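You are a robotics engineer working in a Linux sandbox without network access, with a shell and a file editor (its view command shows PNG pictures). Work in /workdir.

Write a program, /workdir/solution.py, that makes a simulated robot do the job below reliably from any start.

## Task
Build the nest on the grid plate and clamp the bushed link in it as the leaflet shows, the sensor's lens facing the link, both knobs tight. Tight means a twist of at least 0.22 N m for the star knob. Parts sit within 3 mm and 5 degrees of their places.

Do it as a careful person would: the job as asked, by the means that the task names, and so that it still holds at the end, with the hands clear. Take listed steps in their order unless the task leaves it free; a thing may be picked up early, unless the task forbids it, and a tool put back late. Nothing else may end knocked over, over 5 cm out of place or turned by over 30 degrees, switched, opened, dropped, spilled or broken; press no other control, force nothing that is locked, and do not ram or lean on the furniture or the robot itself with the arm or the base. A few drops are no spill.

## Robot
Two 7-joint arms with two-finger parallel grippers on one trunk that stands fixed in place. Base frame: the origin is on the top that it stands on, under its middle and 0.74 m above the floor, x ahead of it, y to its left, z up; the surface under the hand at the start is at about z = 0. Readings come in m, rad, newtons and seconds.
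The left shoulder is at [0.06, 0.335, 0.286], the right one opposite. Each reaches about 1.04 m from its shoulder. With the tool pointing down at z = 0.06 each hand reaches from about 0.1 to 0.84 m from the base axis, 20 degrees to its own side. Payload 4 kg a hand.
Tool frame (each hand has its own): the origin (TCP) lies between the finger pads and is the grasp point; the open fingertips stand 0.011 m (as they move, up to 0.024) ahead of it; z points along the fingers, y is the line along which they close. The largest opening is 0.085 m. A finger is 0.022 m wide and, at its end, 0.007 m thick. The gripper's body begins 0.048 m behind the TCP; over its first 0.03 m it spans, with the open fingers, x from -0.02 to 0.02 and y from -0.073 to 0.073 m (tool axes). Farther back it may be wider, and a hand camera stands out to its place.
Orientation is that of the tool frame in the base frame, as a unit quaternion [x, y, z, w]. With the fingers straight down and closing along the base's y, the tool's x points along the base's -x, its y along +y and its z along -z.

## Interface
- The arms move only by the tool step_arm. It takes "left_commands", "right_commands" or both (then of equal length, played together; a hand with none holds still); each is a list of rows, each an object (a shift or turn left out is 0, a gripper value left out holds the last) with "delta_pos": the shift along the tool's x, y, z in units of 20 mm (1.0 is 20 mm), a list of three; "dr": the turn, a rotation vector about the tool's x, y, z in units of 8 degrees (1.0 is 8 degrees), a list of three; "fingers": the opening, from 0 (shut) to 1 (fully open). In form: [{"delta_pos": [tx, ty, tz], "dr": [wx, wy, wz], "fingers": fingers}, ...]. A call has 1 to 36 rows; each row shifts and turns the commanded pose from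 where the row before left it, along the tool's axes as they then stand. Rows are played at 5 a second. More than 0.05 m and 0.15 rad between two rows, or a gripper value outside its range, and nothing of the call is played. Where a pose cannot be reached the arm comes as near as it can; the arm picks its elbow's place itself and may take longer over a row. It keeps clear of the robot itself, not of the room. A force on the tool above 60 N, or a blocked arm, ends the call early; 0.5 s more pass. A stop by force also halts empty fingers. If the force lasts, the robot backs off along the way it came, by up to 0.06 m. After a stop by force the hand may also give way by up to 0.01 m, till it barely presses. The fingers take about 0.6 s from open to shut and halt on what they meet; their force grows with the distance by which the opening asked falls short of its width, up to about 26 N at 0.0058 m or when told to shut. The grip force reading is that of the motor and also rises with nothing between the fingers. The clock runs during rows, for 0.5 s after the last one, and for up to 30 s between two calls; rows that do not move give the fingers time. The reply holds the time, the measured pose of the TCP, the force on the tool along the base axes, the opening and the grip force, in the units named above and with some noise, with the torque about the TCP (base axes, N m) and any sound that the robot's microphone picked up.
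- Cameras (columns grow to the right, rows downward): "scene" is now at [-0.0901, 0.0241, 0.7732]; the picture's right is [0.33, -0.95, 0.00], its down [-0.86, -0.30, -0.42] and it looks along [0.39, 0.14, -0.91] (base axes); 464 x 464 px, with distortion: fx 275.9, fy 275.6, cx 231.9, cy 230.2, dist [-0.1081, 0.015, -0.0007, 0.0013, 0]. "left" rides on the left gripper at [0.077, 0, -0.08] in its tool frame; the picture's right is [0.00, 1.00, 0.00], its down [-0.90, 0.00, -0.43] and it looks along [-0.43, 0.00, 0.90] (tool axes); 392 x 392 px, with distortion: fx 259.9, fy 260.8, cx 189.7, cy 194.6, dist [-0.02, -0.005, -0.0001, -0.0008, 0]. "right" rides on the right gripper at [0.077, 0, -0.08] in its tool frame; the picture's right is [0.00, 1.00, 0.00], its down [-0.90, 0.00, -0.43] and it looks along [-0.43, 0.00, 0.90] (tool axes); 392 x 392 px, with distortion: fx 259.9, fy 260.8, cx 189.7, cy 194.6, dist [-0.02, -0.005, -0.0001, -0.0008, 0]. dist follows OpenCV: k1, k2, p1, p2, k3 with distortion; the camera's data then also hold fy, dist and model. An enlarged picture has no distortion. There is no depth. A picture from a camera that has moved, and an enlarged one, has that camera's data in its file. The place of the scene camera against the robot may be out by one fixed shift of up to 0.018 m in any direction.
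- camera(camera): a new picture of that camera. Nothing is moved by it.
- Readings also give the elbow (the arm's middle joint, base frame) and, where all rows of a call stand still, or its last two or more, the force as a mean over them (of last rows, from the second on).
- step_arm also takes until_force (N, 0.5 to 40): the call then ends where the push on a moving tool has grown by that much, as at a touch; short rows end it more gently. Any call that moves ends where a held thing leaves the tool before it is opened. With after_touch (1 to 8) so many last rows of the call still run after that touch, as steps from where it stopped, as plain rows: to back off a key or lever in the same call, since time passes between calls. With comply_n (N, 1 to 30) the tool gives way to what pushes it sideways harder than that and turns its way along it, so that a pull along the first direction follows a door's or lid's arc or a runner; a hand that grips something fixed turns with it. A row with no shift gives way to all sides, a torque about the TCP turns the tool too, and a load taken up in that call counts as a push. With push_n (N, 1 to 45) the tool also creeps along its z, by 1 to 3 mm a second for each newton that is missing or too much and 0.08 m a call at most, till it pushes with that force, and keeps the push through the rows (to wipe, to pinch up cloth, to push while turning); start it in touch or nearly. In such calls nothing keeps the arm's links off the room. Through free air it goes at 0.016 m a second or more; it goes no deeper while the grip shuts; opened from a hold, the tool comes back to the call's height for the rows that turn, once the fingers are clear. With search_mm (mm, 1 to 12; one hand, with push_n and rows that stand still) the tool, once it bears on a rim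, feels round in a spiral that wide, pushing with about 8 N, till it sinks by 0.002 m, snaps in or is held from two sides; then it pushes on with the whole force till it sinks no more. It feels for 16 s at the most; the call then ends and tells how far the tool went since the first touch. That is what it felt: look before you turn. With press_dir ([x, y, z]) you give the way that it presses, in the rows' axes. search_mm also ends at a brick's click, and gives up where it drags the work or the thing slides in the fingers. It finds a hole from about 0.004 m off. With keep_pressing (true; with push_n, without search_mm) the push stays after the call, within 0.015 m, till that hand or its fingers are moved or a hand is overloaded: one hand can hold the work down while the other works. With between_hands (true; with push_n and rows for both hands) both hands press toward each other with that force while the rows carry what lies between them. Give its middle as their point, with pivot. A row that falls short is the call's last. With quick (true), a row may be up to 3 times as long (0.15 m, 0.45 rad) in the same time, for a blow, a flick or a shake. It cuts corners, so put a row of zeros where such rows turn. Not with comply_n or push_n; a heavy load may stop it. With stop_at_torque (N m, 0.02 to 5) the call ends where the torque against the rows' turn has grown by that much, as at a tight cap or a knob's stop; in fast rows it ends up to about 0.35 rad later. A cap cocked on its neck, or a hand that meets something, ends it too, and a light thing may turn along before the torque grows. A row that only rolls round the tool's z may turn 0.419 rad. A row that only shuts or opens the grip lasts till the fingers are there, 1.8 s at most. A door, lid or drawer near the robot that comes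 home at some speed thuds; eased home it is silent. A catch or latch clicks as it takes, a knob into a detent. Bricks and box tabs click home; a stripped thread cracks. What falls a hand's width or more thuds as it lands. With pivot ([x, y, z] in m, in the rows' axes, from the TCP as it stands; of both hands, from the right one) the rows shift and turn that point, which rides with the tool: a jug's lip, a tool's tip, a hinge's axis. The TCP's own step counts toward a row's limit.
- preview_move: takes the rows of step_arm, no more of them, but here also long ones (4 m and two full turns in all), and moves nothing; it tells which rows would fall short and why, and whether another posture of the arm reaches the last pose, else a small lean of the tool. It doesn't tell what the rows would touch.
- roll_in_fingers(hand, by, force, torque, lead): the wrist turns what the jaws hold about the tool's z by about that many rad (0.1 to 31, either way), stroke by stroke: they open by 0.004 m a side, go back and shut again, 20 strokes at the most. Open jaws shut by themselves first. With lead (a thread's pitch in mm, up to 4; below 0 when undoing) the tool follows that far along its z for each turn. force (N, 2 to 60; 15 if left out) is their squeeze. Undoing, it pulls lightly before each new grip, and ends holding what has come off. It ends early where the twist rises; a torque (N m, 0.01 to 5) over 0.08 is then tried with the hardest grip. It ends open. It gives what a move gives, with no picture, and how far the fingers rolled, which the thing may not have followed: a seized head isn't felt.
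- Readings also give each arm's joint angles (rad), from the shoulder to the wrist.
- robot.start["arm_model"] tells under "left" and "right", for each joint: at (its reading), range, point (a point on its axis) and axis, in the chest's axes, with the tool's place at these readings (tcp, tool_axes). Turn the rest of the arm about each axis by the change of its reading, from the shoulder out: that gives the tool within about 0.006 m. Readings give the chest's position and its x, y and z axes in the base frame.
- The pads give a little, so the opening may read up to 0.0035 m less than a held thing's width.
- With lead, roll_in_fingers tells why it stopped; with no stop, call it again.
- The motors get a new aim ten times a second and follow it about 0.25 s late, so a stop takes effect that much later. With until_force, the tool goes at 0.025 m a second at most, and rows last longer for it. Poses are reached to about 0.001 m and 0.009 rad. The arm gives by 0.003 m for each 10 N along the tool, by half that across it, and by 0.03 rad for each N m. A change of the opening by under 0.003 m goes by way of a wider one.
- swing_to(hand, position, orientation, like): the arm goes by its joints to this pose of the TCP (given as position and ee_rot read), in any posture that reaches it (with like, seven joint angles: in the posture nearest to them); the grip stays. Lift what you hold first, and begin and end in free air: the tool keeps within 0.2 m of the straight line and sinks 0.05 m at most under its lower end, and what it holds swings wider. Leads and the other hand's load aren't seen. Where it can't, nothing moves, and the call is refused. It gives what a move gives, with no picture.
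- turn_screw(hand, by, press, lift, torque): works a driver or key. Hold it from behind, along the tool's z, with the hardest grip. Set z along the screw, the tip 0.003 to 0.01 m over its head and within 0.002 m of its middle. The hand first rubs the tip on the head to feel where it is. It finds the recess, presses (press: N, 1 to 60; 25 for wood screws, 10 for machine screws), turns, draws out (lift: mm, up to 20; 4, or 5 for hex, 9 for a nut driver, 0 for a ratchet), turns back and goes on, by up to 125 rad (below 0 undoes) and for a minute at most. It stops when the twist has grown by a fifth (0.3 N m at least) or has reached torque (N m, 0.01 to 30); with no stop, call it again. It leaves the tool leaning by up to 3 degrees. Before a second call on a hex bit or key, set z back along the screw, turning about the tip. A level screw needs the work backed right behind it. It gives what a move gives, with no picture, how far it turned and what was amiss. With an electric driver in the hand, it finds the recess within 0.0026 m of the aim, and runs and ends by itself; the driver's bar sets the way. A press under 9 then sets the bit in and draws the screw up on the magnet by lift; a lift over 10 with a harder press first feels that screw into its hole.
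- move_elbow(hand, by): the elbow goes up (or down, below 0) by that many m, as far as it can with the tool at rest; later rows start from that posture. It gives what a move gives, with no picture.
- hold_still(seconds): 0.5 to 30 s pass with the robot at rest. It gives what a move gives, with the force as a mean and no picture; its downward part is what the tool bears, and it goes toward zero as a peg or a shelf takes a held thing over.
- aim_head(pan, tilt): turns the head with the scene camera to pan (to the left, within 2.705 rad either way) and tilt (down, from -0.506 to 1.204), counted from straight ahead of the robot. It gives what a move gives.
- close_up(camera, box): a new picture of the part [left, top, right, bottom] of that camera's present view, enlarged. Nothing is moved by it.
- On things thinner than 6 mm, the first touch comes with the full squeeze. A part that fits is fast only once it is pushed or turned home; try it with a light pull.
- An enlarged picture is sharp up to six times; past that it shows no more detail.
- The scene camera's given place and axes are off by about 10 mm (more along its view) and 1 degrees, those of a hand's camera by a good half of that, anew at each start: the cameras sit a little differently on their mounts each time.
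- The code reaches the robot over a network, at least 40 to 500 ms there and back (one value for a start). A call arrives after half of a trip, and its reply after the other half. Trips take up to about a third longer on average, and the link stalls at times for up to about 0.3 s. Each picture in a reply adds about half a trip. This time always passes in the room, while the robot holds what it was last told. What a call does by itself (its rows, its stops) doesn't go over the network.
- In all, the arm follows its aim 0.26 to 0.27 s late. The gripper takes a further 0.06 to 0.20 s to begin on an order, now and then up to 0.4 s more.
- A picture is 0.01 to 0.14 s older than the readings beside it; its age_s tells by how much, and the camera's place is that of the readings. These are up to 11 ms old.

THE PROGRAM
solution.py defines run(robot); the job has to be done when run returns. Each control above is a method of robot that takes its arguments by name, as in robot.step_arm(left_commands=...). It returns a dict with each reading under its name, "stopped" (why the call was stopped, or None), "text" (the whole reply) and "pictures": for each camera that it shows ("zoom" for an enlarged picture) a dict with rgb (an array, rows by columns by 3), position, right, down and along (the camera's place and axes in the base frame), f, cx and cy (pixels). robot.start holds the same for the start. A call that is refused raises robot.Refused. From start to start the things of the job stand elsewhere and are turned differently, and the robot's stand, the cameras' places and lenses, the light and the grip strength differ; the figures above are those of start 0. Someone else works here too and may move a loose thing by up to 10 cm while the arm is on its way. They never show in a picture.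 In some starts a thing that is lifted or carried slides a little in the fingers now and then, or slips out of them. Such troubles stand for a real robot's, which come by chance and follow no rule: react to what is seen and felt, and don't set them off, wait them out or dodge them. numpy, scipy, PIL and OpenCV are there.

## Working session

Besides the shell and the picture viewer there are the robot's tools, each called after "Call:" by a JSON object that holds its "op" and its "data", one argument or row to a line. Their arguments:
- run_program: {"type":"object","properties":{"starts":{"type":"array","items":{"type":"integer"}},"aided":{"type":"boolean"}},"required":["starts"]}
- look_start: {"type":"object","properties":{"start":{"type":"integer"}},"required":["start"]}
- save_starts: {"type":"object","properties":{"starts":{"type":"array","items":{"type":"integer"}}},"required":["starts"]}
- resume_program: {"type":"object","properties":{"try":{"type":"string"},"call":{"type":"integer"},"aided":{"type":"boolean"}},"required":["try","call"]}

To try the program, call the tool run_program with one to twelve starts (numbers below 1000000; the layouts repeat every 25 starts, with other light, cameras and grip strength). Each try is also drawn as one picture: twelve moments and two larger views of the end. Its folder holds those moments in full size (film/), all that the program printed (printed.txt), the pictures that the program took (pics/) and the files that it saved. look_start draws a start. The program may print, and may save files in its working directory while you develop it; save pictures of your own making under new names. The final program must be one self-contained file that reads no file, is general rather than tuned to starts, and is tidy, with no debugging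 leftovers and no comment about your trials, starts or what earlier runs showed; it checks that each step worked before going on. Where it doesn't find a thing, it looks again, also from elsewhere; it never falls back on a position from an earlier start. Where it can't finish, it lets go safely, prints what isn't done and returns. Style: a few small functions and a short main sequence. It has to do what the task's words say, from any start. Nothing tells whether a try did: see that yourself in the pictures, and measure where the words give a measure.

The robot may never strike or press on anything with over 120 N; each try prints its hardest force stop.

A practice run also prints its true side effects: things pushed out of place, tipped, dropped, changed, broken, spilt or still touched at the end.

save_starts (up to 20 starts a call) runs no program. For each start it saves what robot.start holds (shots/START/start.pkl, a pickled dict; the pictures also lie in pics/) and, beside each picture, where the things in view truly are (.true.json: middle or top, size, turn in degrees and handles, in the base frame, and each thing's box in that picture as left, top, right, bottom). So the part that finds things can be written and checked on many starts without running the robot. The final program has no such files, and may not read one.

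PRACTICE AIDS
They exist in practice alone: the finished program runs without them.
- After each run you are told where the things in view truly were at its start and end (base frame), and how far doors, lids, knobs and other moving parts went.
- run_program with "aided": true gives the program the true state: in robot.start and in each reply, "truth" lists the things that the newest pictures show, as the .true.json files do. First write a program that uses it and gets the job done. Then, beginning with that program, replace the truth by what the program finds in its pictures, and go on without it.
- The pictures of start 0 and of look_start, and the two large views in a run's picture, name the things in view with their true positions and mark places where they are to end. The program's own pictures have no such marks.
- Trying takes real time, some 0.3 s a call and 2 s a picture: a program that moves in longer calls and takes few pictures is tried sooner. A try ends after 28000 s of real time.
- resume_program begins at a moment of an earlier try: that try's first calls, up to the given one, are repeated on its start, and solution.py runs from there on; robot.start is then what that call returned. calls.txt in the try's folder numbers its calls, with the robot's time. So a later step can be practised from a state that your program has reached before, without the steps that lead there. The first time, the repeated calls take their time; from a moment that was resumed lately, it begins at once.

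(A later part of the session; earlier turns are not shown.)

```bash
cd /workdir; cat src/10_shapes.py src/20_view.py src/60_find.py
```

```text
# ---------------------------------------------------------------- solid models

def ring(radius, z, x=0.0, y=0.0, lobes=0.0):
    """Points and tangents round a level circle, or round a six-lobed star (in mm)."""
    a = np.linspace(0, 2 * np.pi, int(np.clip(radius * 3, 16, 60)), endpoint=False)
    curve = lambda t: np.stack([x + (radius + lobes * np.cos(6 * t)) * np.cos(t),
                                y + (radius + lobes * np.cos(6 * t)) * np.sin(t), z + 0 * t], 1)
    return np.c_[curve(a) * MM, unit(curve(a + 1e-3) - curve(a))]


def line(a, b):
    """Points and tangents along a straight edge (in mm)."""
    a, b = np.array(a, float), np.array(b, float)
    count = int(np.clip(np.linalg.norm(b - a) / 2.5, 2, 24))
    points = a + (np.arange(count)[:, None] + 0.5) / count * (b - a)
    return np.c_[points * MM, np.tile(unit(b - a), (count, 1))]


def loop(*corners):
    return np.vstack([line(a, b) for a, b in zip(corners, corners[1:] + corners[:1])])


def box_edges(x0, x1, y0, y1, z0, z1):
    corners = (x0, y0), (x1, y0), (x1, y1), (x0, y1)
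    return np.vstack([loop(*[(x, y, z) for x, y in corners]) for z in (z0, z1)]
                     + [line((x, y, z0), (x, y, z1)) for x, y in corners])


class Shape:
    """Upright cones (x, y, z0, z1, r0, r1), boxes (x0, x1, y0, y1, z0, z1) and edges, in mm."""

    def __init__(self, cones=(), boxes=(), edges=(), shank=0):
        self.shank = shank * MM
        self.cones = np.array(cones, float).reshape(-1, 6) * MM
        self.boxes = np.array(boxes, float).reshape(-1, 6) * MM
        self.edges = np.vstack(edges) if edges else np.zeros((0, 6))
        bounds = [(x - max(r), x + max(r), y - max(r), y + max(r), z0, z1)
                  for x, y, z0, z1, *r in self.cones] + list(self.boxes)
        low, high = np.min(bounds, 0)[::2], np.max(bounds, 0)[1::2]
        self.middle, self.size = (low + high) / 2, high - low
        self.radius = np.linalg.norm(self.size) / 2

    def scatter(self, count, shallowest, deepest):
        """Points spread through the shape, between two depths under its surface."""
        points = self.middle + self.size * (np.random.default_rng(0).random((count, 3)) - 0.5)
        depths = -self.distance(points)
        return points[(depths > shallowest) & (depths < deepest)]

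    @cached_property
    def skin(self):
        return self.scatter(max(20000, int(self.size.prod() / (1.5 * MM) ** 3)), 0, 0.5 * MM)

    @cached_property
    def core(self):
        points = self.scatter(1500, MM, np.inf)
        return points[points[:, 2] > self.shank][:40]

    def distance(self, points):
        """Signed distance from points in the shape's frame to its surface."""
        x, y, z = np.ascontiguousarray(np.moveaxis(points, -1, 0))
        nearest = np.full(x.shape, np.inf)
        sides = []
        for cx, cy, z0, z1, r0, r1 in self.cones:
            radius = r0 if r0 == r1 else np.interp(z, (z0, z1), (r0, r1))
            sides.append([np.sqrt((x - cx) ** 2 + (y - cy) ** 2) - radius, np.maximum(z0 - z, z - z1)])
        for x0, x1, y0, y1, z0, z1 in self.boxes:
            sides.append([np.maximum(x0 - x, x - x1), np.maximum(y0 - y, y - y1),
                          np.maximum(z0 - z, z - z1)])
        for gaps in sides:
            outside = np.sqrt(sum(np.maximum(gap, 0) ** 2 for gap in gaps))
            nearest = np.minimum(nearest, outside + np.minimum(reduce(np.maximum, gaps), 0))
        return nearest

    def hides(self, points, eye, depth=0.4 * MM):
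        """Which points' lines to the eye pass that deep through the shape (all in its frame)."""
        way = eye - points + 1e-9
        start = 1.5 * MM / np.linalg.norm(way, axis=1)
        hidden = np.zeros(len(points), bool)
        for box in self.boxes:
            low, high = (box[::2] + depth - points) / way, (box[1::2] - depth - points) / way
            hidden |= (np.maximum(np.minimum(low, high).max(1), start) < np.minimum(np.maximum(low, high).min(1), 1))
        for x, y, z0, z1, r0, r1 in self.cones:
            low, high = (z0 + depth - points[:, 2]) / way[:, 2], (z1 - depth - points[:, 2]) / way[:, 2]
            enter, leave = np.maximum(np.minimum(low, high), start), np.minimum(np.maximum(low, high), 1)
            dx, dy = points[:, 0] - x, points[:, 1] - y
            closest = np.clip(-(dx * way[:, 0] + dy * way[:, 1]) / (way[:, 0] ** 2 + way[:, 1] ** 2), enter, leave)
            for t in [closest] if r0 == r1 else [closest, enter, leave]:
                radius = r0 + (r1 - r0) * (points[:, 2] + t * way[:, 2] - z0) / (z1 - z0) - depth
                hidden |= (enter < leave) & ((dx + t * way[:, 0]) ** 2 + (dy + t * way[:, 1]) ** 2 < radius ** 2)
        return hidden

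    def outline(self, eye):
        """Points and tangents of the edges and rims that the eye sees."""
        edges = [self.edges]
        for x, y, z0, z1, r0, r1 in self.cones / MM:
            if z1 - z0 > 4:
                dx, dy, dz = eye / MM - (x, y, z0)
                cosine = (r0 + (r1 - r0) * dz / (z1 - z0)) / (np.hypot(dx, dy) + 1e-9)
                for side in (-1, 1) if abs(cosine) < 1 else ():
                    a = np.arctan2(dy, dx) + side * np.arccos(cosine)
                    edges.append(line(*[(x + r * np.cos(a), y + r * np.sin(a), z)
                                        for r, z in ((r0, z0), (r1, z1))]))
        edges = np.vstack(edges)
        return edges[~self.hides(edges[:, :3], eye)]


# ---------------------------------------------------------------- pictures

class View:
    """A picture with its camera; mount is the correction of the camera's given pose."""

    def __init__(self, picture, mount=None):
        self.rgb = picture["rgb"].astype(np.float32)
        self.tone = np.sqrt(self.rgb + 8)
        self.given = shift(*picture["position"])
        axes = np.stack([picture[name] for name in ("right", "down", "along")], 1)
        self.given[:3, :3] = Rotation.from_matrix(axes).as_matrix()
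        self.pose = self.given if mount is None else self.given @ mount
        self.focal = np.array([picture["f"], picture.get("fy", picture["f"])])
        self.centre = np.array([picture["cx"], picture["cy"]]) - 0.5
        self.dist = np.array(picture.get("dist", np.zeros(5)), float)
        self.white = np.full(3, 170.0)      # how the plate looks to this camera
        self.hand = []                      # the fingers,
        self.limbs = np.zeros((0, 4))       # the arms
        self.things = []                    # and the things that may be in the way
        self.maps = {}

    @property
    def eye(self):
        return self.pose[:3, 3]

    def project(self, points, pose=None):
        seen = local(self.pose if pose is None else pose, points)
        x, y = np.moveaxis(np.clip(seen[..., :2] / np.maximum(seen[..., 2:], 1e-3), -1.6, 1.6), -1, 0)
        k1, k2, p1, p2, k3 = self.dist
        r2 = x * x + y * y
        gain = 1 + r2 * (k1 + r2 * (k2 + r2 * k3))
        bent = np.stack([x * gain + 2 * p1 * x * y + p2 * (r2 + 2 * x * x),
                         y * gain + p1 * (r2 + 2 * y * y) + 2 * p2 * x * y], -1)
        return bent * self.focal + self.centre

    def scale(self, point):
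        """Pixels per metre at a point."""
        return self.focal[0] / max(local(self.pose, point)[2], 0.02)

    def inside(self, pixels, margin=2):
        return (pixels.min(-1) >= margin) & (pixels.max(-1) < len(self.rgb) - 1 - margin)

    def sees(self, points, margin=0.0):
        """Which points are in the picture, with the margin between their line of sight and all else."""
        depths = np.maximum(local(self.pose, points)[:, 2], 0.02)
        seen = self.inside(self.project(points), 2 + margin * self.focal[0] / depths)
        for thing in self.hand + self.things:
            if seen.any():
                seen[seen] = ~thing.hides(points[seen], self.eye, -margin * (thing.kind != "slab"))
        rays, balls = points[seen] - self.eye, self.limbs[:, :3] - self.eye
        lengths = np.linalg.norm(rays, axis=1, keepdims=True)
        along = rays / lengths @ balls.T
        hit = np.sum(balls ** 2, 1) - along ** 2 < (self.limbs[:, 3] + margin) ** 2
        seen[seen] = ~(hit & (along > 0) & (along < lengths)).any(1)
        return seen

    def edge_maps(self, tolerance):
        """For eight directions, how clearly (0 to 255) an edge lies across each within the tolerance (pixels)."""
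        grade = round(2 * np.log2(max(tolerance, 0.7)))
        if grade not in self.maps:
            tolerance = 2 ** (grade / 2)
            blur = max(0.25 * tolerance, 0.6)
            tone = cv2.GaussianBlur(self.tone, (0, 0), blur)
            dy, dx = np.gradient(tone, axis=(0, 1))
            xx, yy, xy = (dx * dx).sum(-1), (dy * dy).sum(-1), (dx * dy).sum(-1)
            steps = 2.5 * np.hypot(blur, 0.8) * np.sqrt(xx + yy)
            strength, angle = steps ** 2 / (steps ** 2 + (1.5 * EDGE) ** 2), 0.5 * np.arctan2(2 * xy, xx - yy)
            disc = cv2.getStructuringElement(cv2.MORPH_ELLIPSE, (2 * int(0.8 * tolerance) + 1,) * 2)
            maps = [np.float32(strength * np.cos(angle - k * np.pi / 8) ** 8) for k in range(8)]
            maps = [cv2.GaussianBlur(cv2.dilate(m, disc), (0, 0), 0.5 * tolerance) for m in maps]
            self.maps[grade] = np.uint8(255 * np.array(maps) + 0.5)
        return self.maps[grade]

    @cached_property
    def tints(self):
        """How much each pixel looks like each paint; black and pale are judged against the ground."""
        reach = 0.045 * self.scale(self.eye + self.pose[:3, 2] * self.eye[2] / max(-self.pose[2, 2], 0.5))
        small = cv2.resize(self.rgb.astype(np.uint8), (64, 64), interpolation=cv2.INTER_AREA)
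        window = 2 * int(np.clip(reach * 64 / len(self.rgb), 3, 24)) + 1
        ground = cv2.resize(cv2.medianBlur(small, window), self.rgb.shape[:2])
        light = np.log((cv2.GaussianBlur(self.rgb, (0, 0), 0.8) + 6) / (self.white + 6))
        red, green, blue = np.moveaxis(light, -1, 0)
        above = np.moveaxis(light - np.log((ground + 6.0) / (self.white + 6)), -1, 0)
        orange = ramp(red - green, 0.18, 0.36) * ramp((red - green) / np.maximum(green - blue, 0.05), 0.5, 0.8)
        tints = {"orange": orange, "yellow": ramp(green - blue, 0.35, 0.6) * (1 - orange),
                 "blue": ramp(blue - red, 0.3, 0.55)}
        plain = 1 - np.maximum.reduce(list(tints.values()))
        tints["black"] = ramp(-above[1], 0.3, 1.0) * plain
        tints["pale"] = plain * ramp(above[1], -0.7, -0.4) * np.maximum.reduce([
            ramp(above[1], 0.12, 0.3), 0.5 * ramp(-above[1], 0.15, 0.35),
            ramp(above[0] + above[2] - 2 * above[1], 0.06, 0.14)])
        return {name: tint.astype(np.float32) for name, tint in tints.items()}

    def steps_across(self, pixels, normals, reach):
        """Offsets along the normals, and how strongly the colour changes at each."""
        offsets = np.arange(-np.ceil(reach) - 1, np.ceil(reach) + 1.1, 0.5)
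        lines = pixels[:, None] + offsets[:, None] * normals[:, None]
        along = normals[:, None, ::-1] * (1, -1)
        tones = sum(sample(self.tone, lines + k * along) for k in (-1.5, 0, 1.5)) / 3
        return offsets[2:-2], np.linalg.norm(tones[:, 4:] - tones[:, :-4], axis=-1)


def sample(image, pixels):
    """The image's values at pixel places of any array shape."""
    flat = pixels.reshape(-1, 2).astype(np.float32)
    padded = np.resize(flat, (len(flat) // 1024 + 1, 1024, 2))
    values = cv2.remap(image, padded, None, cv2.INTER_LINEAR, borderMode=cv2.BORDER_REPLICATE)
    return values.reshape(-1, *image.shape[2:])[:len(flat)].reshape(pixels.shape[:-1] + image.shape[2:])


# ---------------------------------------------------------------- fitting outlines

EDGE = 0.6      # the step of tone that counts as a clear edge


def seen_outline(view, shape, pose):
    """The outline's points in the shape's frame, their pixels and their normals."""
    edges = shape.outline(local(pose, view.eye))
    edges = edges[view.sees(place(pose, edges[:, :3]))]
    pixels = view.project(place(pose, edges[:, :3]))
    along = unit(view.project(place(pose, edges[:, :3] + 1e-4 * edges[:, 3:])) - pixels)
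    return edges[:, :3], pixels, along[:, ::-1] * (1, -1)


def match_edges(view, shape, pose, reach):
    """For each outline point: the point, its normal, where its edge lies along that, a weight."""
    points, pixels, normals = seen_outline(view, shape, pose)
    if not len(points):
        return points, normals, np.zeros(0), np.zeros(0)
    reach = max(reach * view.scale(place(pose, shape.middle)), 1.5)
    offsets, steps = view.steps_across(pixels, normals, reach + 1)
    left, mid, right = steps[:, :-2], steps[:, 1:-1], steps[:, 2:]
    merit = (mid >= left) * (mid > right) * mid / (mid + 2 * EDGE) * np.exp(-(offsets[1:-1] / reach) ** 2)
    rows, best = np.arange(len(points)), merit.argmax(1)
    left, mid, right = left[rows, best], mid[rows, best], right[rows, best]
    offset = offsets[1:-1][best] + 0.25 * np.clip((right - left) / (2 * mid - left - right + 1e-6), -1, 1)
    weight = (merit[rows, best] > 0) * mid ** 2 / (mid ** 2 + EDGE ** 2)
    return points, normals, np.sum(pixels * normals, 1) + offset, weight


def adjust(shape, views, poses_of, spreads, reaches):
    """Finds the numbers for which the shape's outline lies on the edges in all the views.

    poses_of(numbers) gives the shape's pose and the cameras' poses; spreads tell how far each
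    number may stray from zero. Returns the numbers and the share of the outline that is met.
    """
    spreads = np.array(spreads, float)
    scaled, free = np.zeros(len(spreads)), np.flatnonzero(spreads)
    for reach in reaches:
        pose, cameras = poses_of(scaled * spreads)
        for view, camera in zip(views, cameras):
            view.pose = camera
        matches = [match_edges(view, shape, pose, reach) for view in views]
        weights = np.concatenate([match[3] for match in matches])
        if len(weights) < 12:
            return scaled * spreads, 0.0
        noise = np.concatenate([np.full(len(match[3]), max(0.4 * reach * view.scale(pose[:3, 3]), 0.6))
                                for view, match in zip(views, matches)])

        def misses(numbers):
            pose, cameras = poses_of(numbers * spreads)
            offsets = [np.sum(view.project(place(pose, points), camera) * normals, 1) - goal
                       for view, camera, (points, normals, goal, _) in zip(views, cameras, matches)]
            return np.concatenate(offsets) / noise

        miss = misses(scaled)
        slopes = np.stack([misses(scaled + 1e-3 * np.eye(len(scaled))[i]) - miss for i in free], 1) / 1e-3
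        step = np.zeros(len(free))
        for _ in range(5):
            trust = 0.25 * weights / (1 + (miss + slopes @ step) ** 2)
            step = -np.linalg.solve(slopes.T @ (slopes * trust[:, None]) + np.eye(len(free)),
                                    slopes.T @ (trust * miss) + scaled[free])
        scaled[free] += step
    return scaled * spreads, float(np.mean(weights * np.exp(-(miss + slopes @ step) ** 2 / 4)))


COARSE = np.array([4, 3, 2, 1.4, 1, 0.7, 0.5, 0.5]) * MM
WIDE, FINE = np.r_[7 * MM, 5.5 * MM, COARSE], COARSE[3:]


def fit(shape, pose, views, spreads, reaches=COARSE, axes=None):
    """Fits a pose. Spreads (m, rad) hold along the base's or the given axes, about the middle."""
    pivot = shift(*place(pose, shape.middle))
    if axes is not None:
        pivot[:3, :3] = axes[:3, :3]
    rest, cameras = inverse(pivot) @ pose, [view.pose for view in views]
    moved = lambda numbers: pivot @ nudge(numbers) @ rest
    numbers, share = adjust(shape, views, lambda numbers: (moved(numbers), cameras), spreads, reaches)
    return moved(numbers), share


def scan(shape, poses, views, slides, step, tint=None):
    """Tries each pose at each slide. Returns the merit and best place of each, the best first."""
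    middle = place(poses[0], shape.middle)
    moves = [np.round(view.project(middle + slides) - view.project(middle)).astype(int) for view in views]
    rim, maps, found = max(np.abs(move).max() for move in moves) + 1, [], []
    for view in views:
        edges = view.edge_maps(0.7 * step * view.scale(middle))
        paint = np.uint8(255 * view.tints[tint]) if tint else 0 * edges[0]
        maps.append(np.pad(np.concatenate([edges, [paint]]), ((0, 0), (rim, rim), (rim, rim))))
    for pose in poses:
        merit, total = np.zeros(len(slides)), 5
        for view, layers, move in zip(views, maps, moves):
            _, pixels, normals = seen_outline(view, shape, pose)
            keep = slice(None, None, len(pixels) // 64 + 1)
            pixels, core = pixels[keep], view.project(place(pose, shape.core[:20]))
            layer = np.round(np.arctan2(*normals[keep].T[::-1]) * 8 / np.pi).astype(int) % 8
            u, v = np.clip(np.vstack([pixels, core]).round().astype(int), 0, len(view.rgb) - 1).T + rim
            spots = np.ravel_multi_index((np.r_[layer, np.full(len(core), 8)], v, u), layers.shape)
            weights = np.r_[np.ones(len(pixels)), np.full(len(core), 0.4 * len(pixels) / len(core))].astype(np.float32)
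            merit += weights @ layers.ravel()[spots[:, None] + move @ (1, layers.shape[2])]
            total += len(pixels)
        found.append((merit.max() / total / 255, shift(*slides[merit.argmax()]) @ pose))
    return sorted(found, key=lambda pair: -pair[0])


def lattice(half, step, rise=0.0):
    """Shifts in all directions on the level, and up to the rise."""
    ticks = step * np.arange(-round(half / step), round(half / step) + 1)
    return np.stack(np.meshgrid(ticks, ticks, np.arange(0, rise + 1e-9, step), indexing="ij"), -1).reshape(-1, 3)


def level(spread, yaw_spread):
    """Spreads for a thing that stands on a known level."""
    return [spread, spread, 0, 0, 0, yaw_spread]


# ---------------------------------------------------------------- recognising the loose things

WORK_AREA = np.array([[-0.38, -0.64], [0.39, 0.64]])       # in the plate's frame
SURE, LIKELY, FAINT = 0.6, 0.47, 0.36       # shares of an outline that a picture bears out

Reading = namedtuple("Reading", "share thing")


def ground(cell, points):
    """The height of what lies under each point: the bench, the plate, the board or the stand."""
    heights = np.zeros(len(points))
    for thing in cell.obstacles():
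        if thing.kind in ("plate", "board", "stand"):
            x, y, _ = local(thing.pose, points).T
            for x0, x1, y0, y1, _, top in thing.shape.boxes:
                over = (x > x0) & (x < x1) & (y > y0) & (y < y1)
                heights[over] = np.maximum(heights[over], thing.pose[2, 3] + top)
            if thing.kind == "stand":
                heights[np.hypot(np.abs(x) - 30 * MM, y) < 7.5 * MM] = 8 * MM
    return heights


def resting(kind, attitude):
    """The pose in which a thing so turned rests on the origin."""
    pose = attitude @ shift(z=-SHAPES[kind].middle[2])
    return shift(z=-place(pose, np.vstack([SHAPES[kind].edges[:, :3], [0, 0, 0]]))[:, 2].min()) @ pose


def bench_points(cell, step):
    """A grid of points on the ground all over the work area."""
    x, y = np.meshgrid(*[np.arange(low, high, step) for low, high in WORK_AREA.T], indexing="ij")
    points = place(cell.plate.pose, np.stack([x, y, 0 * x], -1))
    points[..., 2] = ground(cell, points.reshape(-1, 3)).reshape(x.shape)
    return points


def seeds(cell, view, kind):
    """Points on the ground behind which the view shows an unexplained patch of the kind's paint."""
    step, tint, size = 3 * MM, KINDS[kind].tint, np.sort(SHAPES[kind].size)
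    points = bench_points(cell, step)
    pixels = view.project(points)
    paint = sample(view.tints[tint], pixels) * view.inside(pixels)
    if kind == "pad":
        paint += 0.5 * sample(view.tints["pale"], pixels) * (ndimage.maximum_filter(paint, 5) > 0.5)
    painted = paint > 0.1
    spots = points[painted] + 3 * MM * UP
    view.things = cell.obstacles()
    open_ = view.sees(spots, 2.5 * MM)
    for thing, holes, radius in [(cell.plate, GRID, 12)] + [(board, BOARD_HOLES, 9) for board in cell.of_kind("board")]:
        spans = np.linalg.norm(local(thing.pose, spots)[:, None, :2] - np.array(holes) * MM, axis=-1)
        open_ &= (spans.min(1) > radius * MM) | (tint in ("yellow", "orange"))
    paint[painted] *= open_ & ((tint != "blue") | (spots[:, 2] < 4 * MM))
    blur = np.clip(0.3 * np.sqrt(size[1] * size[2]), 6 * MM, 0.02)
    paint = ndimage.gaussian_filter(paint, blur / step)
    peaks = (paint == ndimage.maximum_filter(paint, int(3 * blur / step))) & (paint > (0.6 if kind == "board" else 0.2))
    found = points[peaks][np.argsort(-paint[peaks])[:3 if size[2] > 0.2 else 6]]
    for stand in cell.of_kind("stand") if kind == "washer" else ():
        bosses = place(stand.pose, np.array([(-30, 0, 14.5), (30, 0, 14.5)]) * MM)
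        found = np.vstack([bosses[view.sees(bosses)], found])
    return found


def attitudes(kind, upright):
    """The ways a thing may be turned: upright, or any way that it can come to rest."""
    period, length = KINDS[kind].period, SHAPES[kind].size.max()
    step = np.clip(np.degrees(0.014 / length), 4, 15)
    level_ones = [turn("z", yaw) for yaw in np.arange(0, period or 1, step)]
    if upright:
        return level_ones
    if kind == "link":
        leans = [turn("y", a) @ turn("x", b) for a in (-14, 0, 14) for b in (-30, 0, 30, 165)]
    elif kind == "strap":
        leans = [turn("x", a) @ turn("y", b) for a in (0, 12, 25, 40) for b in (0, 45, 90, 135)]
    else:
        leans = [turn("y", a) @ turn("z", b) for a in range(18, 91 if kind == "washer" else 181, 18)
                 for b in {"sensor": (0, 30, 60), "knob": (0, 30)}.get(kind, [0])]
    return level_ones + [turn("z", yaw) @ pose for pose in leans for yaw in np.arange(0, 360, 1.2 * step)]


def in_sight(view, thing):
    """The share of a thing's outline that the view shows."""
    return view.sees(place(thing.pose, thing.shape.outline(local(thing.pose, view.eye))[:, :3])).mean()


def filled(views, thing):
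    """Whether enough of the thing's picture has its paint."""
    core, tint = place(thing.pose, thing.shape.core), KINDS[thing.kind].tint
    values = np.concatenate([sample(view.tints[tint], view.project(core))[view.sees(core)] for view in views])
    return values.sum() / (len(values) + 1) > (0.12 if tint in ("pale", "black") else 0.33)


def stands_out(view, thing):
    """Whether the thing's paint ends at its outline."""
    mask = np.zeros(view.rgb.shape[:2], np.uint8)
    pixels = view.project(place(thing.pose, thing.shape.edges[:, :3]))
    cv2.fillConvexPoly(mask, cv2.convexHull(pixels.round().astype(np.int32)), 1)
    away = cv2.distanceTransform(1 - mask, cv2.DIST_L2, 3) / view.scale(thing.middle)
    rim = view.tints[KINDS[thing.kind].tint][(away > 2 * MM) & (away < 7 * MM)]
    return rim.sum() < 0.25 * (len(rim) + 1)


def lens_turn(views, pose):
    """The quarter turn of a sensor's pose that puts its dark marks where the views show no yellow."""
    def darkness(quarter):
        turned = pose @ turn("z", quarter)
        points, normals = place(turned, SENSOR_MARKS[:, :3]), SENSOR_MARKS[:, 3:] @ turned[:3, :3].T
        values = np.concatenate([sample(view.tints["yellow"], view.project(points))[
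            view.sees(points) & (np.sum(unit(view.eye - points) * normals, 1) > 0.2)] for view in views])
        return (0.5 - values).sum() / (len(values) + 3) + 0.1 * (quarter == 0)

    return max((0, 90, 180, 270), key=darkness)


def tab_turn(views, pose):
    """The half turn of a link's pose that puts its tab where the views show a tab's edges."""
    def evidence(half):
        share = fit(LINK_TAB, pose @ turn("z", half), views, level(0.3 * MM, 0), [MM])[1]
        return (share - 0.2 if share else 0) + 0.05 * (half == 0)

    return max((0, 180), key=evidence)


def refit(cell, thing, views, spread=4 * MM, reaches=COARSE):
    """Fits a thing to the views, from its present pose. Returns a reading of it as a new thing."""
    for view in views:
        view.things = [other for other in cell.obstacles() if other is not thing]
    swing = spread / thing.shape.radius
    spin = swing * bool(KINDS[thing.kind].period)
    spreads = level(spread, spin) if thing.upright else [spread] * 3 + [swing, swing, spin]
    starts = [thing.pose @ turn("z", yaw) for yaw in ((0, -20, 20) if thing.kind == "knob" else (0,))]
    pose, share = max((fit(thing.shape, start, views, spreads, reaches, axes=start) for start in starts),
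                      key=lambda pair: pair[1])
    true_turn = {"sensor": lens_turn, "link": tab_turn}.get(thing.kind)
    if true_turn and (degrees := true_turn(views, pose)):
        pose, share = fit(thing.shape, pose @ turn("z", degrees), views, spreads, FINE, axes=pose)
    seen = Thing(thing.kind, squared(thing.kind, pose), thing.upright)
    seen.sharpness = views[0].scale(seen.middle)
    return Reading(share, seen)


def embedded(cell, thing):
    """Whether the thing would be partly inside something else."""
    core = np.c_[place(thing.pose, thing.shape.core), np.zeros(len(thing.shape.core))]
    near = [other for other in cell.obstacles()
            if np.linalg.norm(other.middle - thing.middle) < other.shape.radius + thing.shape.radius]
    return np.mean(clearance(core[:, None], near).min(1) < -MM) > 0.1


def guesses(cell, views, kind, seed, upright):
    """The likeliest poses for a thing on the first view's line of sight to the seed."""
    shape, tint = SHAPES[kind], KINDS[kind].tint
    sight = (views[0].eye - seed) / (views[0].eye - seed)[2]
    on_sight = lambda height: seed + sight * (height - seed[2])
    step = np.clip(0.05 * shape.size.max(), 2.5 * MM, 7 * MM)
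    slides = lattice(max(0.016, (0.35 if upright else 0.45) * shape.size.max()), step)
    floors = [0.0] + [height for height in (3 * MM, 8 * MM, 14 * MM, 22 * MM, PLATE_TOP) if tint != "blue" and np.any(
        np.abs(ground(cell, on_sight(height + shape.middle[2]) + 0.7 * slides) - height) < MM)]
    if not upright and len(views) > 1:
        floors, slides = [max(seed[2] - 0.04, 0)], lattice(slides.max(), step, 0.04)
    elif not upright:
        floors = [floor for floor in floors if floor in (0, 22 * MM, PLATE_TOP)]
    around = np.vstack([on_sight(height) + 1.5 * slides[::7] * (1, 1, 0) for height in (0.005, 0.06)])
    for view in views:
        view.things = [thing for thing in cell.obstacles() if thing.hides(around, view.eye, -4 * MM).any()]
    best, rests = [], [resting(kind, attitude) for attitude in attitudes(kind, upright)]
    for floor in floors:
        poses = [shift(*on_sight(floor + place(pose, shape.middle)[2])[:2], floor) @ pose for pose in rests]
        if slides[:, 2].any():
            poses = [shift(*seed[:2], floor) @ pose for pose in rests]
        found = [pose for merit, pose in scan(shape, poses, views, slides, step, tint)[:60] if merit > 0.35]
        found = [pose for pose in found if upright or not embedded(cell, Thing(kind, pose))]
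        best += found[:3 if upright else 6 * len(views)]
    return best


def recognise(cell, views, kind, seed, upright):
    """The best reading of a patch in the first view as a thing of this kind, or None."""
    reaches = COARSE if upright and SHAPES[kind].radius < 0.05 else WIDE
    readings = [refit(cell, Thing(kind, pose, upright), views, 5 * MM, reaches)
                for pose in guesses(cell, views, kind, seed, upright)]
    return max((reading for reading in readings if plausible(cell, views, reading.thing)),
               key=lambda reading: reading.share, default=None)


def grounded(cell, thing):
    """Whether an upright thing stands on the ground, or any other one touches something."""
    if thing.upright:
        return abs(ground(cell, thing.pose[None, :3, 3])[0] - thing.pose[2, 3]) < 1.5 * MM
    supports = [other for other in cell.obstacles() if other is not thing and other.kind != "leaflet"]
    return clearance(outline_balls(thing, thing.pose)[None], supports).min() < 5 * MM


def plausible(cell, views, thing):
    """Whether the thing shows well enough, has its paint, has ground and is not inside something else."""
    if (thing.upright or len(views) > 1) and not grounded(cell, thing):
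        return False
    shown = max(in_sight(view, thing) for view in views)
    return (shown > (0.4 if thing.kind == "board" else 0.55) and not embedded(cell, thing)
            and filled(views, thing) and (thing.kind != "stand" or stands_out(views[0], thing)))
```

Call:
{"op": "run_program", "data": {
  "starts": [74,75,76,77,78,79]
}}

```text
start 74: the program ran to its end; ended at 1245 s after 560 calls; force stops 0; side effects: none; picture: runs/034_start74/film.png
truly, at the start (base frame, m): rest pad middle [0.415, 0.352, 0.019], turned 50.0 degrees; rest pad middle [0.305, 0.556, 0.019], turned 119.0 degrees; rest pad middle [0.15, 0.238, 0.019], turned 20.0 degrees; part sensor middle [0.268, 0.494, 0.038], turned 112.0 degrees; locating pin middle [0.317, 0.36, 0.03], turned -7.0 degrees; locating pin middle [0.449, 0.49, 0.03], turned -150.0 degrees; heel post middle [0.126, 0.116, 0.027], turned -108.0 degrees; heel post middle [0.484, 0.429, 0.027], turned -107.0 degrees; alloy link middle [0.211, -0.16, 0.017], turned -82.0 degrees; orange bush middle [0.426, 0.195, 0.018], turned -60.0 degrees; clamp strap middle [0.328, -0.112, 0.006], turned -174.0 degrees; thick washer middle [0.392, 0.48, 0.011], turned -113.0 degrees; clamp strap middle [0.387, -0.118, 0.006], turned -1.0 degrees; thick washer middle [0.368, 0.425, 0.011], turned -113.0 degrees; star knob middle [0.338, -0.264, 0.011], turned -143.0 degrees; star knob middle [0.455, -0.221, 0.011], turned 117.0 degrees
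truly, at the end (base frame, m): rest pad middle [0.255, 0.1, 0.037], turned -10.0 degrees; rest pad middle [0.205, 0.15, 0.037], turned -173.0 degrees; part sensor middle [0.305, 0.25, 0.048], turned -90.0 degrees; locating pin middle [0.255, 0.25, 0.048], turned 8.0 degrees; locating pin middle [0.255, 0.05, 0.048], turned 150.0 degrees; heel post middle [0.355, 0.099, 0.045], turned -168.0 degrees; heel post middle [0.355, 0.2, 0.045], turned -167.0 degrees; alloy link middle [0.235, 0.15, 0.073], turned -90.0 degrees; orange bush middle [0.255, 0.15, 0.081], turned -75.0 degrees; clamp strap middle [0.304, 0.199, 0.078], turned -89.0 degrees; thick washer middle [0.305, 0.2, 0.087], turned 143.0 degrees; clamp strap middle [0.306, 0.1, 0.078], turned 90.0 degrees; thick washer middle [0.304, 0.1, 0.087], turned 171.0 degrees; star knob middle [0.305, 0.1, 0.101], turned -133.0 degrees; star knob middle [0.305, 0.2, 0.101], turned 137.0 degrees; blue parts board middle [0.204, 0.468, 0.011], turned -91.0 degrees
A pad is in its place.
A pad is in its place.
The pad is no longer where it was.
Another go at the pad: the pad is not where it was
Another go at the pad: the right arm found no way to [-0.015  0.152  0.065]
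While freeing the right hand: the right arm found no way to [-0.017 -0.16   0.065]
A pad is in its place.
A pin is in its place.
A pin is in its place.
A post is in its place.
A post is in its place.
A sensor is in its place.
A link is in its place.
A bush is in its place.
A strap is in its place.
A strap is in its place.
A washer is in its place.
A washer is in its place.
The knob bears a twist of 0.59 N m.
A knob is in its place.
Another go at the knob: the knob slipped out of the fingers
The knob bears a twist of 0.58 N m.
A knob is in its place.
The nest is built and both knobs are tight.

start 75: the program ran to its end; ended at 1456 s after 597 calls; force stops 0; side effects: none; picture: runs/034_start75/film.png
truly, at the start (base frame, m): rest pad middle [0.148, 0.374, 0.019], turned -78.0 degrees; rest pad middle [0.247, 0.39, 0.019], turned 144.0 degrees; rest pad middle [0.23, 0.643, 0.019], turned -127.0 degrees; part sensor middle [0.612, 0.585, 0.03], turned -53.0 degrees; locating pin middle [0.561, 0.433, 0.03], turned 92.0 degrees; heel post middle [0.355, 0.356, 0.027], turned -50.0 degrees; heel post middle [0.482, 0.148, 0.027], turned 15.0 degrees; alloy link middle [0.185, -0.186, 0.017], turned -103.0 degrees; orange bush middle [0.325, 0.672, 0.018], turned -85.0 degrees; clamp strap middle [0.541, -0.169, 0.006], turned 42.0 degrees; thick washer middle [0.484, 0.515, 0.011], turned -107.0 degrees; clamp strap middle [0.315, -0.244, 0.006], turned 13.0 degrees; thick washer middle [0.467, 0.457, 0.011], turned -107.0 degrees; star knob middle [0.183, 0.156, 0.011], turned 83.0 degrees; star knob middle [0.416, -0.264, 0.011], turned -97.0 degrees; blue parts board middle [0.325, 0.495, 0.011], turned -90.0 degrees
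truly, at the end (base frame, m): rest pad middle [0.305, 0.25, 0.037], turned -47.0 degrees; rest pad middle [0.305, 0.15, 0.037], turned 10.0 degrees; rest pad middle [0.255, 0.2, 0.037], turned -116.0 degrees; part sensor middle [0.355, 0.3, 0.048], turned -90.0 degrees; locating pin middle [0.305, 0.3, 0.048], turned -110.0 degrees; locating pin middle [0.305, 0.1, 0.048], turned -62.0 degrees; alloy link middle [0.285, 0.2, 0.073], turned -90.0 degrees; orange bush middle [0.305, 0.2, 0.081], turned 140.0 degrees; clamp strap middle [0.355, 0.149, 0.078], turned 90.0 degrees; thick washer middle [0.355, 0.15, 0.087], turned 178.0 degrees; clamp strap middle [0.354, 0.249, 0.078], turned 90.0 degrees; star knob middle [0.355, 0.15, 0.101], turned 9.0 degrees; star knob middle [0.355, 0.25, 0.101], turned -52.0 degrees; blue parts board middle [0.325, 0.495, 0.011], turned -90.0 degrees; washer stand middle [0.476, 0.486, 0.006], turned -107.0 degrees
Another go at the pad: the fingers did not close on the pad
A pad is in its place.
A pad is in its place.
A pad is in its place.
A pin is in its place.
A pin is in its place.
A post is in its place.
A post is in its place.
A sensor is in its place.
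A link is in its place.
A bush is in its place.
A strap is in its place.
A strap is in its place.
A washer is in its place.
A washer is in its place.
The knob bears a twist of 0.55 N m.
A knob is in its place.
The knob bears a twist of 0.52 N m.
A knob is in its place.
The nest is built and both knobs are tight.

start 76: the program ran to its end; ended at 1156 s after 495 calls; force stops 0; side effects: none; picture: runs/034_start76/film.png
truly, at the start (base frame, m): rest pad middle [0.498, 0.483, 0.019], turned -109.0 degrees; rest pad middle [0.151, 0.358, 0.019], turned 40.0 degrees; part sensor middle [0.49, 0.181, 0.03], turned 119.0 degrees; locating pin middle [0.471, 0.303, 0.03], turned 52.0 degrees; locating pin middle [0.572, 0.485, 0.03], turned -151.0 degrees; heel post middle [0.484, 0.382, 0.027], turned -78.0 degrees; heel post middle [0.168, 0.188, 0.027], turned -56.0 degrees; alloy link middle [0.177, -0.151, 0.017], turned 60.0 degrees; orange bush middle [0.189, 0.241, 0.018], turned -12.0 degrees; clamp strap middle [0.358, -0.079, 0.006], turned -4.0 degrees; thick washer middle [0.424, 0.469, 0.011], turned -97.0 degrees; clamp strap middle [0.448, -0.064, 0.006], turned -49.0 degrees; thick washer middle [0.416, 0.409, 0.011], turned -97.0 degrees; star knob middle [0.466, -0.218, 0.011], turned 13.0 degrees; star knob middle [0.352, -0.228, 0.011], turned 163.0 degrees; leaflet middle [0.622, 0.161, 0.133], turned -89.0 degrees
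truly, at the end (base frame, m): part sensor middle [0.355, 0.25, 0.048], turned -90.0 degrees; heel post middle [0.405, 0.1, 0.045], turned -48.0 degrees; heel post middle [0.405, 0.2, 0.045], turned -101.0 degrees; alloy link middle [0.286, 0.15, 0.073], turned -90.0 degrees; orange bush middle [0.306, 0.15, 0.081], turned -25.0 degrees; clamp strap middle [0.355, 0.1, 0.078], turned -90.0 degrees; clamp strap middle [0.355, 0.2, 0.078], turned -90.0 degrees; thick washer middle [0.355, 0.099, 0.087], turned -98.0 degrees; star knob middle [0.355, 0.2, 0.101], turned 35.0 degrees; star knob middle [0.355, 0.1, 0.101], turned 168.0 degrees; figure seven punch middle [0.309, -0.82, 0.03], turned -90.0 degrees; blue parts board middle [0.325, 0.445, 0.011], turned -90.0 degrees; figure one punch middle [0.361, -0.82, 0.03], turned -90.0 degrees; type block middle [0.335, -0.9, 0.01], turned -90.0 degrees; washer stand middle [0.42, 0.439, 0.006], turned -97.0 degrees
A pad is in its place.
A pad is in its place.
A pad is in its place.
A pin is in its place.
A pin is in its place.
A post is in its place.
A post is in its place.
A sensor is in its place.
A link is in its place.
Another go at the bush: the bush slipped out of the fingers
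A bush is in its place.
A strap is in its place.
A strap is in its place.
A washer is in its place.
A washer is in its place.
The knob bears a twist of 0.61 N m.
A knob is in its place.
The knob bears a twist of 0.59 N m.
A knob is in its place.
The nest is built and both knobs are tight.

start 77: the program ran to its end; ended at 1166 s after 484 calls; force stops 0; side effects: none; picture: runs/034_start77/film.png
truly, at the start (base frame, m): rest pad middle [0.264, 0.307, 0.019], turned -45.0 degrees; rest pad middle [0.401, 0.584, 0.019], turned 8.0 degrees; rest pad middle [0.463, 0.395, 0.019], turned 142.0 degrees; part sensor middle [0.422, 0.235, 0.03], turned 112.0 degrees; locating pin middle [0.515, 0.427, 0.03], turned 65.0 degrees; locating pin middle [0.45, 0.522, 0.03], turned -169.0 degrees; heel post middle [0.156, 0.363, 0.027], turned 10.0 degrees; heel post middle [0.116, 0.274, 0.027], turned -90.0 degrees; alloy link middle [0.299, -0.186, 0.017], turned -101.0 degrees; orange bush middle [0.428, 0.308, 0.018], turned 49.0 degrees; clamp strap middle [0.156, -0.124, 0.006], turned -22.0 degrees; thick washer middle [0.396, 0.529, 0.011], turned -96.0 degrees; clamp strap middle [0.401, -0.059, 0.006], turned 0.0 degrees; thick washer middle [0.39, 0.469, 0.011], turned -96.0 degrees; star knob middle [0.131, 0.154, 0.011], turned -34.0 degrees; star knob middle [0.406, -0.176, 0.011], turned 49.0 degrees
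truly, at the end (base frame, m): rest pad middle [0.255, 0.1, 0.037], turned -97.0 degrees; part sensor middle [0.305, 0.25, 0.048], turned -89.0 degrees; locating pin middle [0.255, 0.05, 0.048], turned -71.0 degrees; alloy link middle [0.235, 0.15, 0.073], turned -90.0 degrees; orange bush middle [0.255, 0.151, 0.081], turned -26.0 degrees; clamp strap middle [0.305, 0.1, 0.078], turned 90.0 degrees; clamp strap middle [0.305, 0.199, 0.078], turned 90.0 degrees; thick washer middle [0.305, 0.1, 0.087], turned -112.0 degrees; star knob middle [0.305, 0.1, 0.101], turned -127.0 degrees; star knob middle [0.305, 0.2, 0.101], turned -2.0 degrees; blue parts board middle [0.275, 0.445, 0.011], turned -90.0 degrees; washer stand middle [0.393, 0.5, 0.006], turned -96.0 degrees; type block middle [0.285, -0.9, 0.01], turned -90.0 degrees
A pad is in its place.
A pad is in its place.
A pad is in its place.
A pin is in its place.
A pin is in its place.
A post is in its place.
A post is in its place.
A sensor is in its place.
A link is in its place.
A bush is in its place.
A strap is in its place.
A strap is in its place.
A washer is in its place.
A washer is in its place.
The knob bears a twist of 0.58 N m.
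A knob is in its place.
The knob bears a twist of 0.59 N m.
A knob is in its place.
The nest is built and both knobs are tight.

start 78: the program ran to its end; ended at 1154 s after 488 calls; force stops 0; side effects: none; picture: runs/034_start78/film.png
truly, at the start (base frame, m): rest pad middle [0.403, 0.641, 0.019], turned -32.0 degrees; rest pad middle [0.455, 0.397, 0.019], turned 150.0 degrees; rest pad middle [0.385, 0.371, 0.019], turned -156.0 degrees; part sensor middle [0.172, 0.513, 0.03], turned -61.0 degrees; locating pin middle [0.512, 0.522, 0.03], turned -46.0 degrees; locating pin middle [0.355, 0.653, 0.012], turned 4.0 degrees; heel post middle [0.209, 0.678, 0.027], turned -116.0 degrees; heel post middle [0.475, 0.666, 0.027], turned 45.0 degrees; alloy link middle [0.191, -0.027, 0.017], turned -72.0 degrees; orange bush middle [0.463, 0.173, 0.018], turned -148.0 degrees; clamp strap middle [0.379, -0.104, 0.006], turned -176.0 degrees; thick washer middle [0.46, 0.532, 0.011], turned -94.0 degrees; clamp strap middle [0.596, -0.145, 0.006], turned -72.0 degrees; thick washer middle [0.456, 0.472, 0.011], turned -94.0 degrees; star knob middle [0.438, -0.097, 0.011], turned -120.0 degrees; star knob middle [0.45, -0.206, 0.011], turned 121.0 degrees
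truly, at the end (base frame, m): rest pad middle [0.305, 0.25, 0.037], turned -32.0 degrees; rest pad middle [0.306, 0.15, 0.037], turned 106.0 degrees; rest pad middle [0.255, 0.2, 0.037], turned 55.0 degrees; part sensor middle [0.355, 0.3, 0.048], turned -90.0 degrees; locating pin middle [0.305, 0.3, 0.048], turned 56.0 degrees; heel post middle [0.406, 0.15, 0.045], turned 15.0 degrees; alloy link middle [0.285, 0.2, 0.073], turned -90.0 degrees; orange bush middle [0.306, 0.2, 0.081], turned -179.0 degrees; clamp strap middle [0.356, 0.249, 0.078], turned -90.0 degrees; clamp strap middle [0.355, 0.15, 0.078], turned -90.0 degrees; thick washer middle [0.355, 0.15, 0.087], turned -113.0 degrees; star knob middle [0.355, 0.25, 0.101], turned 152.0 degrees; star knob middle [0.355, 0.15, 0.101], turned 140.0 degrees; blue parts board middle [0.325, 0.495, 0.011], turned -90.0 degrees; type block middle [0.335, -0.85, 0.01], turned -90.0 degrees; washer stand middle [0.459, 0.502, 0.006], turned -93.0 degrees
A pad is in its place.
A pad is in its place.
A pad is in its place.
A pin is in its place.
A pin is in its place.
A post is in its place.
A post is in its place.
A sensor is in its place.
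A link is in its place.
A bush is in its place.
A strap is in its place.
A strap is in its place.
A washer is in its place.
A washer is in its place.
The knob bears a twist of 0.62 N m.
A knob is in its place.
The knob bears a twist of 0.60 N m.
A knob is in its place.
The nest is built and both knobs are tight.

start 79: the program ran to its end; ended at 1227 s after 527 calls; force stops 0; side effects: none; picture: runs/034_start79/film.png
truly, at the start (base frame, m): rest pad middle [0.56, 0.512, 0.019], turned -23.0 degrees; rest pad middle [0.404, 0.378, 0.019], turned -53.0 degrees; part sensor middle [0.388, 0.645, 0.03], turned 52.0 degrees; locating pin middle [0.463, 0.673, 0.03], turned 48.0 degrees; heel post middle [0.42, 0.272, 0.027], turned -62.0 degrees; alloy link middle [0.112, -0.027, 0.017], turned -87.0 degrees; orange bush middle [0.057, 0.574, 0.018], turned 30.0 degrees; clamp strap middle [0.332, -0.101, 0.006], turned 145.0 degrees; thick washer middle [0.386, 0.533, 0.011], turned -73.0 degrees; clamp strap middle [0.394, -0.259, 0.006], turned 163.0 degrees; thick washer middle [0.403, 0.475, 0.011], turned -73.0 degrees; star knob middle [0.243, -0.203, 0.011], turned -163.0 degrees; star knob middle [0.505, -0.114, 0.011], turned -14.0 degrees; leaflet middle [0.57, 0.174, 0.133], turned -90.0 degrees; washer stand middle [0.395, 0.504, 0.006], turned -73.0 degrees; blue parts board middle [0.275, 0.495, 0.011], turned -90.0 degrees
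truly, at the end (base frame, m): rest pad middle [0.205, 0.2, 0.037], turned -28.0 degrees; rest pad middle [0.255, 0.15, 0.037], turned 7.0 degrees; rest pad middle [0.255, 0.25, 0.037], turned 27.0 degrees; part sensor middle [0.305, 0.3, 0.048], turned -90.0 degrees; alloy link middle [0.235, 0.2, 0.073], turned -90.0 degrees; orange bush middle [0.255, 0.2, 0.081], turned -60.0 degrees; clamp strap middle [0.304, 0.249, 0.078], turned -90.0 degrees; clamp strap middle [0.305, 0.15, 0.078], turned -90.0 degrees; thick washer middle [0.305, 0.149, 0.087], turned -88.0 degrees; star knob middle [0.305, 0.15, 0.101], turned 159.0 degrees; star knob middle [0.305, 0.25, 0.101], turned -20.0 degrees; blue parts board middle [0.275, 0.495, 0.011], turned -90.0 degrees; type block middle [0.285, -0.85, 0.01], turned -90.0 degrees; washer stand middle [0.395, 0.504, 0.006], turned -73.0 degrees
A pad is in its place.
The pad is no longer where it was.
Another go at the pad: the pad is not where it was
A pad is in its place.
A pad is in its place.
A pin is in its place.
A pin is in its place.
A post is in its place.
A post is in its place.
A sensor is in its place.
A link is in its place.
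A bush is in its place.
A strap is in its place.
A strap is in its place.
A washer is in its place.
A washer is in its place.
The knob bears a twist of 0.55 N m.
A knob is in its place.
The knob bears a twist of 0.59 N m.
A knob is in its place.
The nest is built and both knobs are tight.
```

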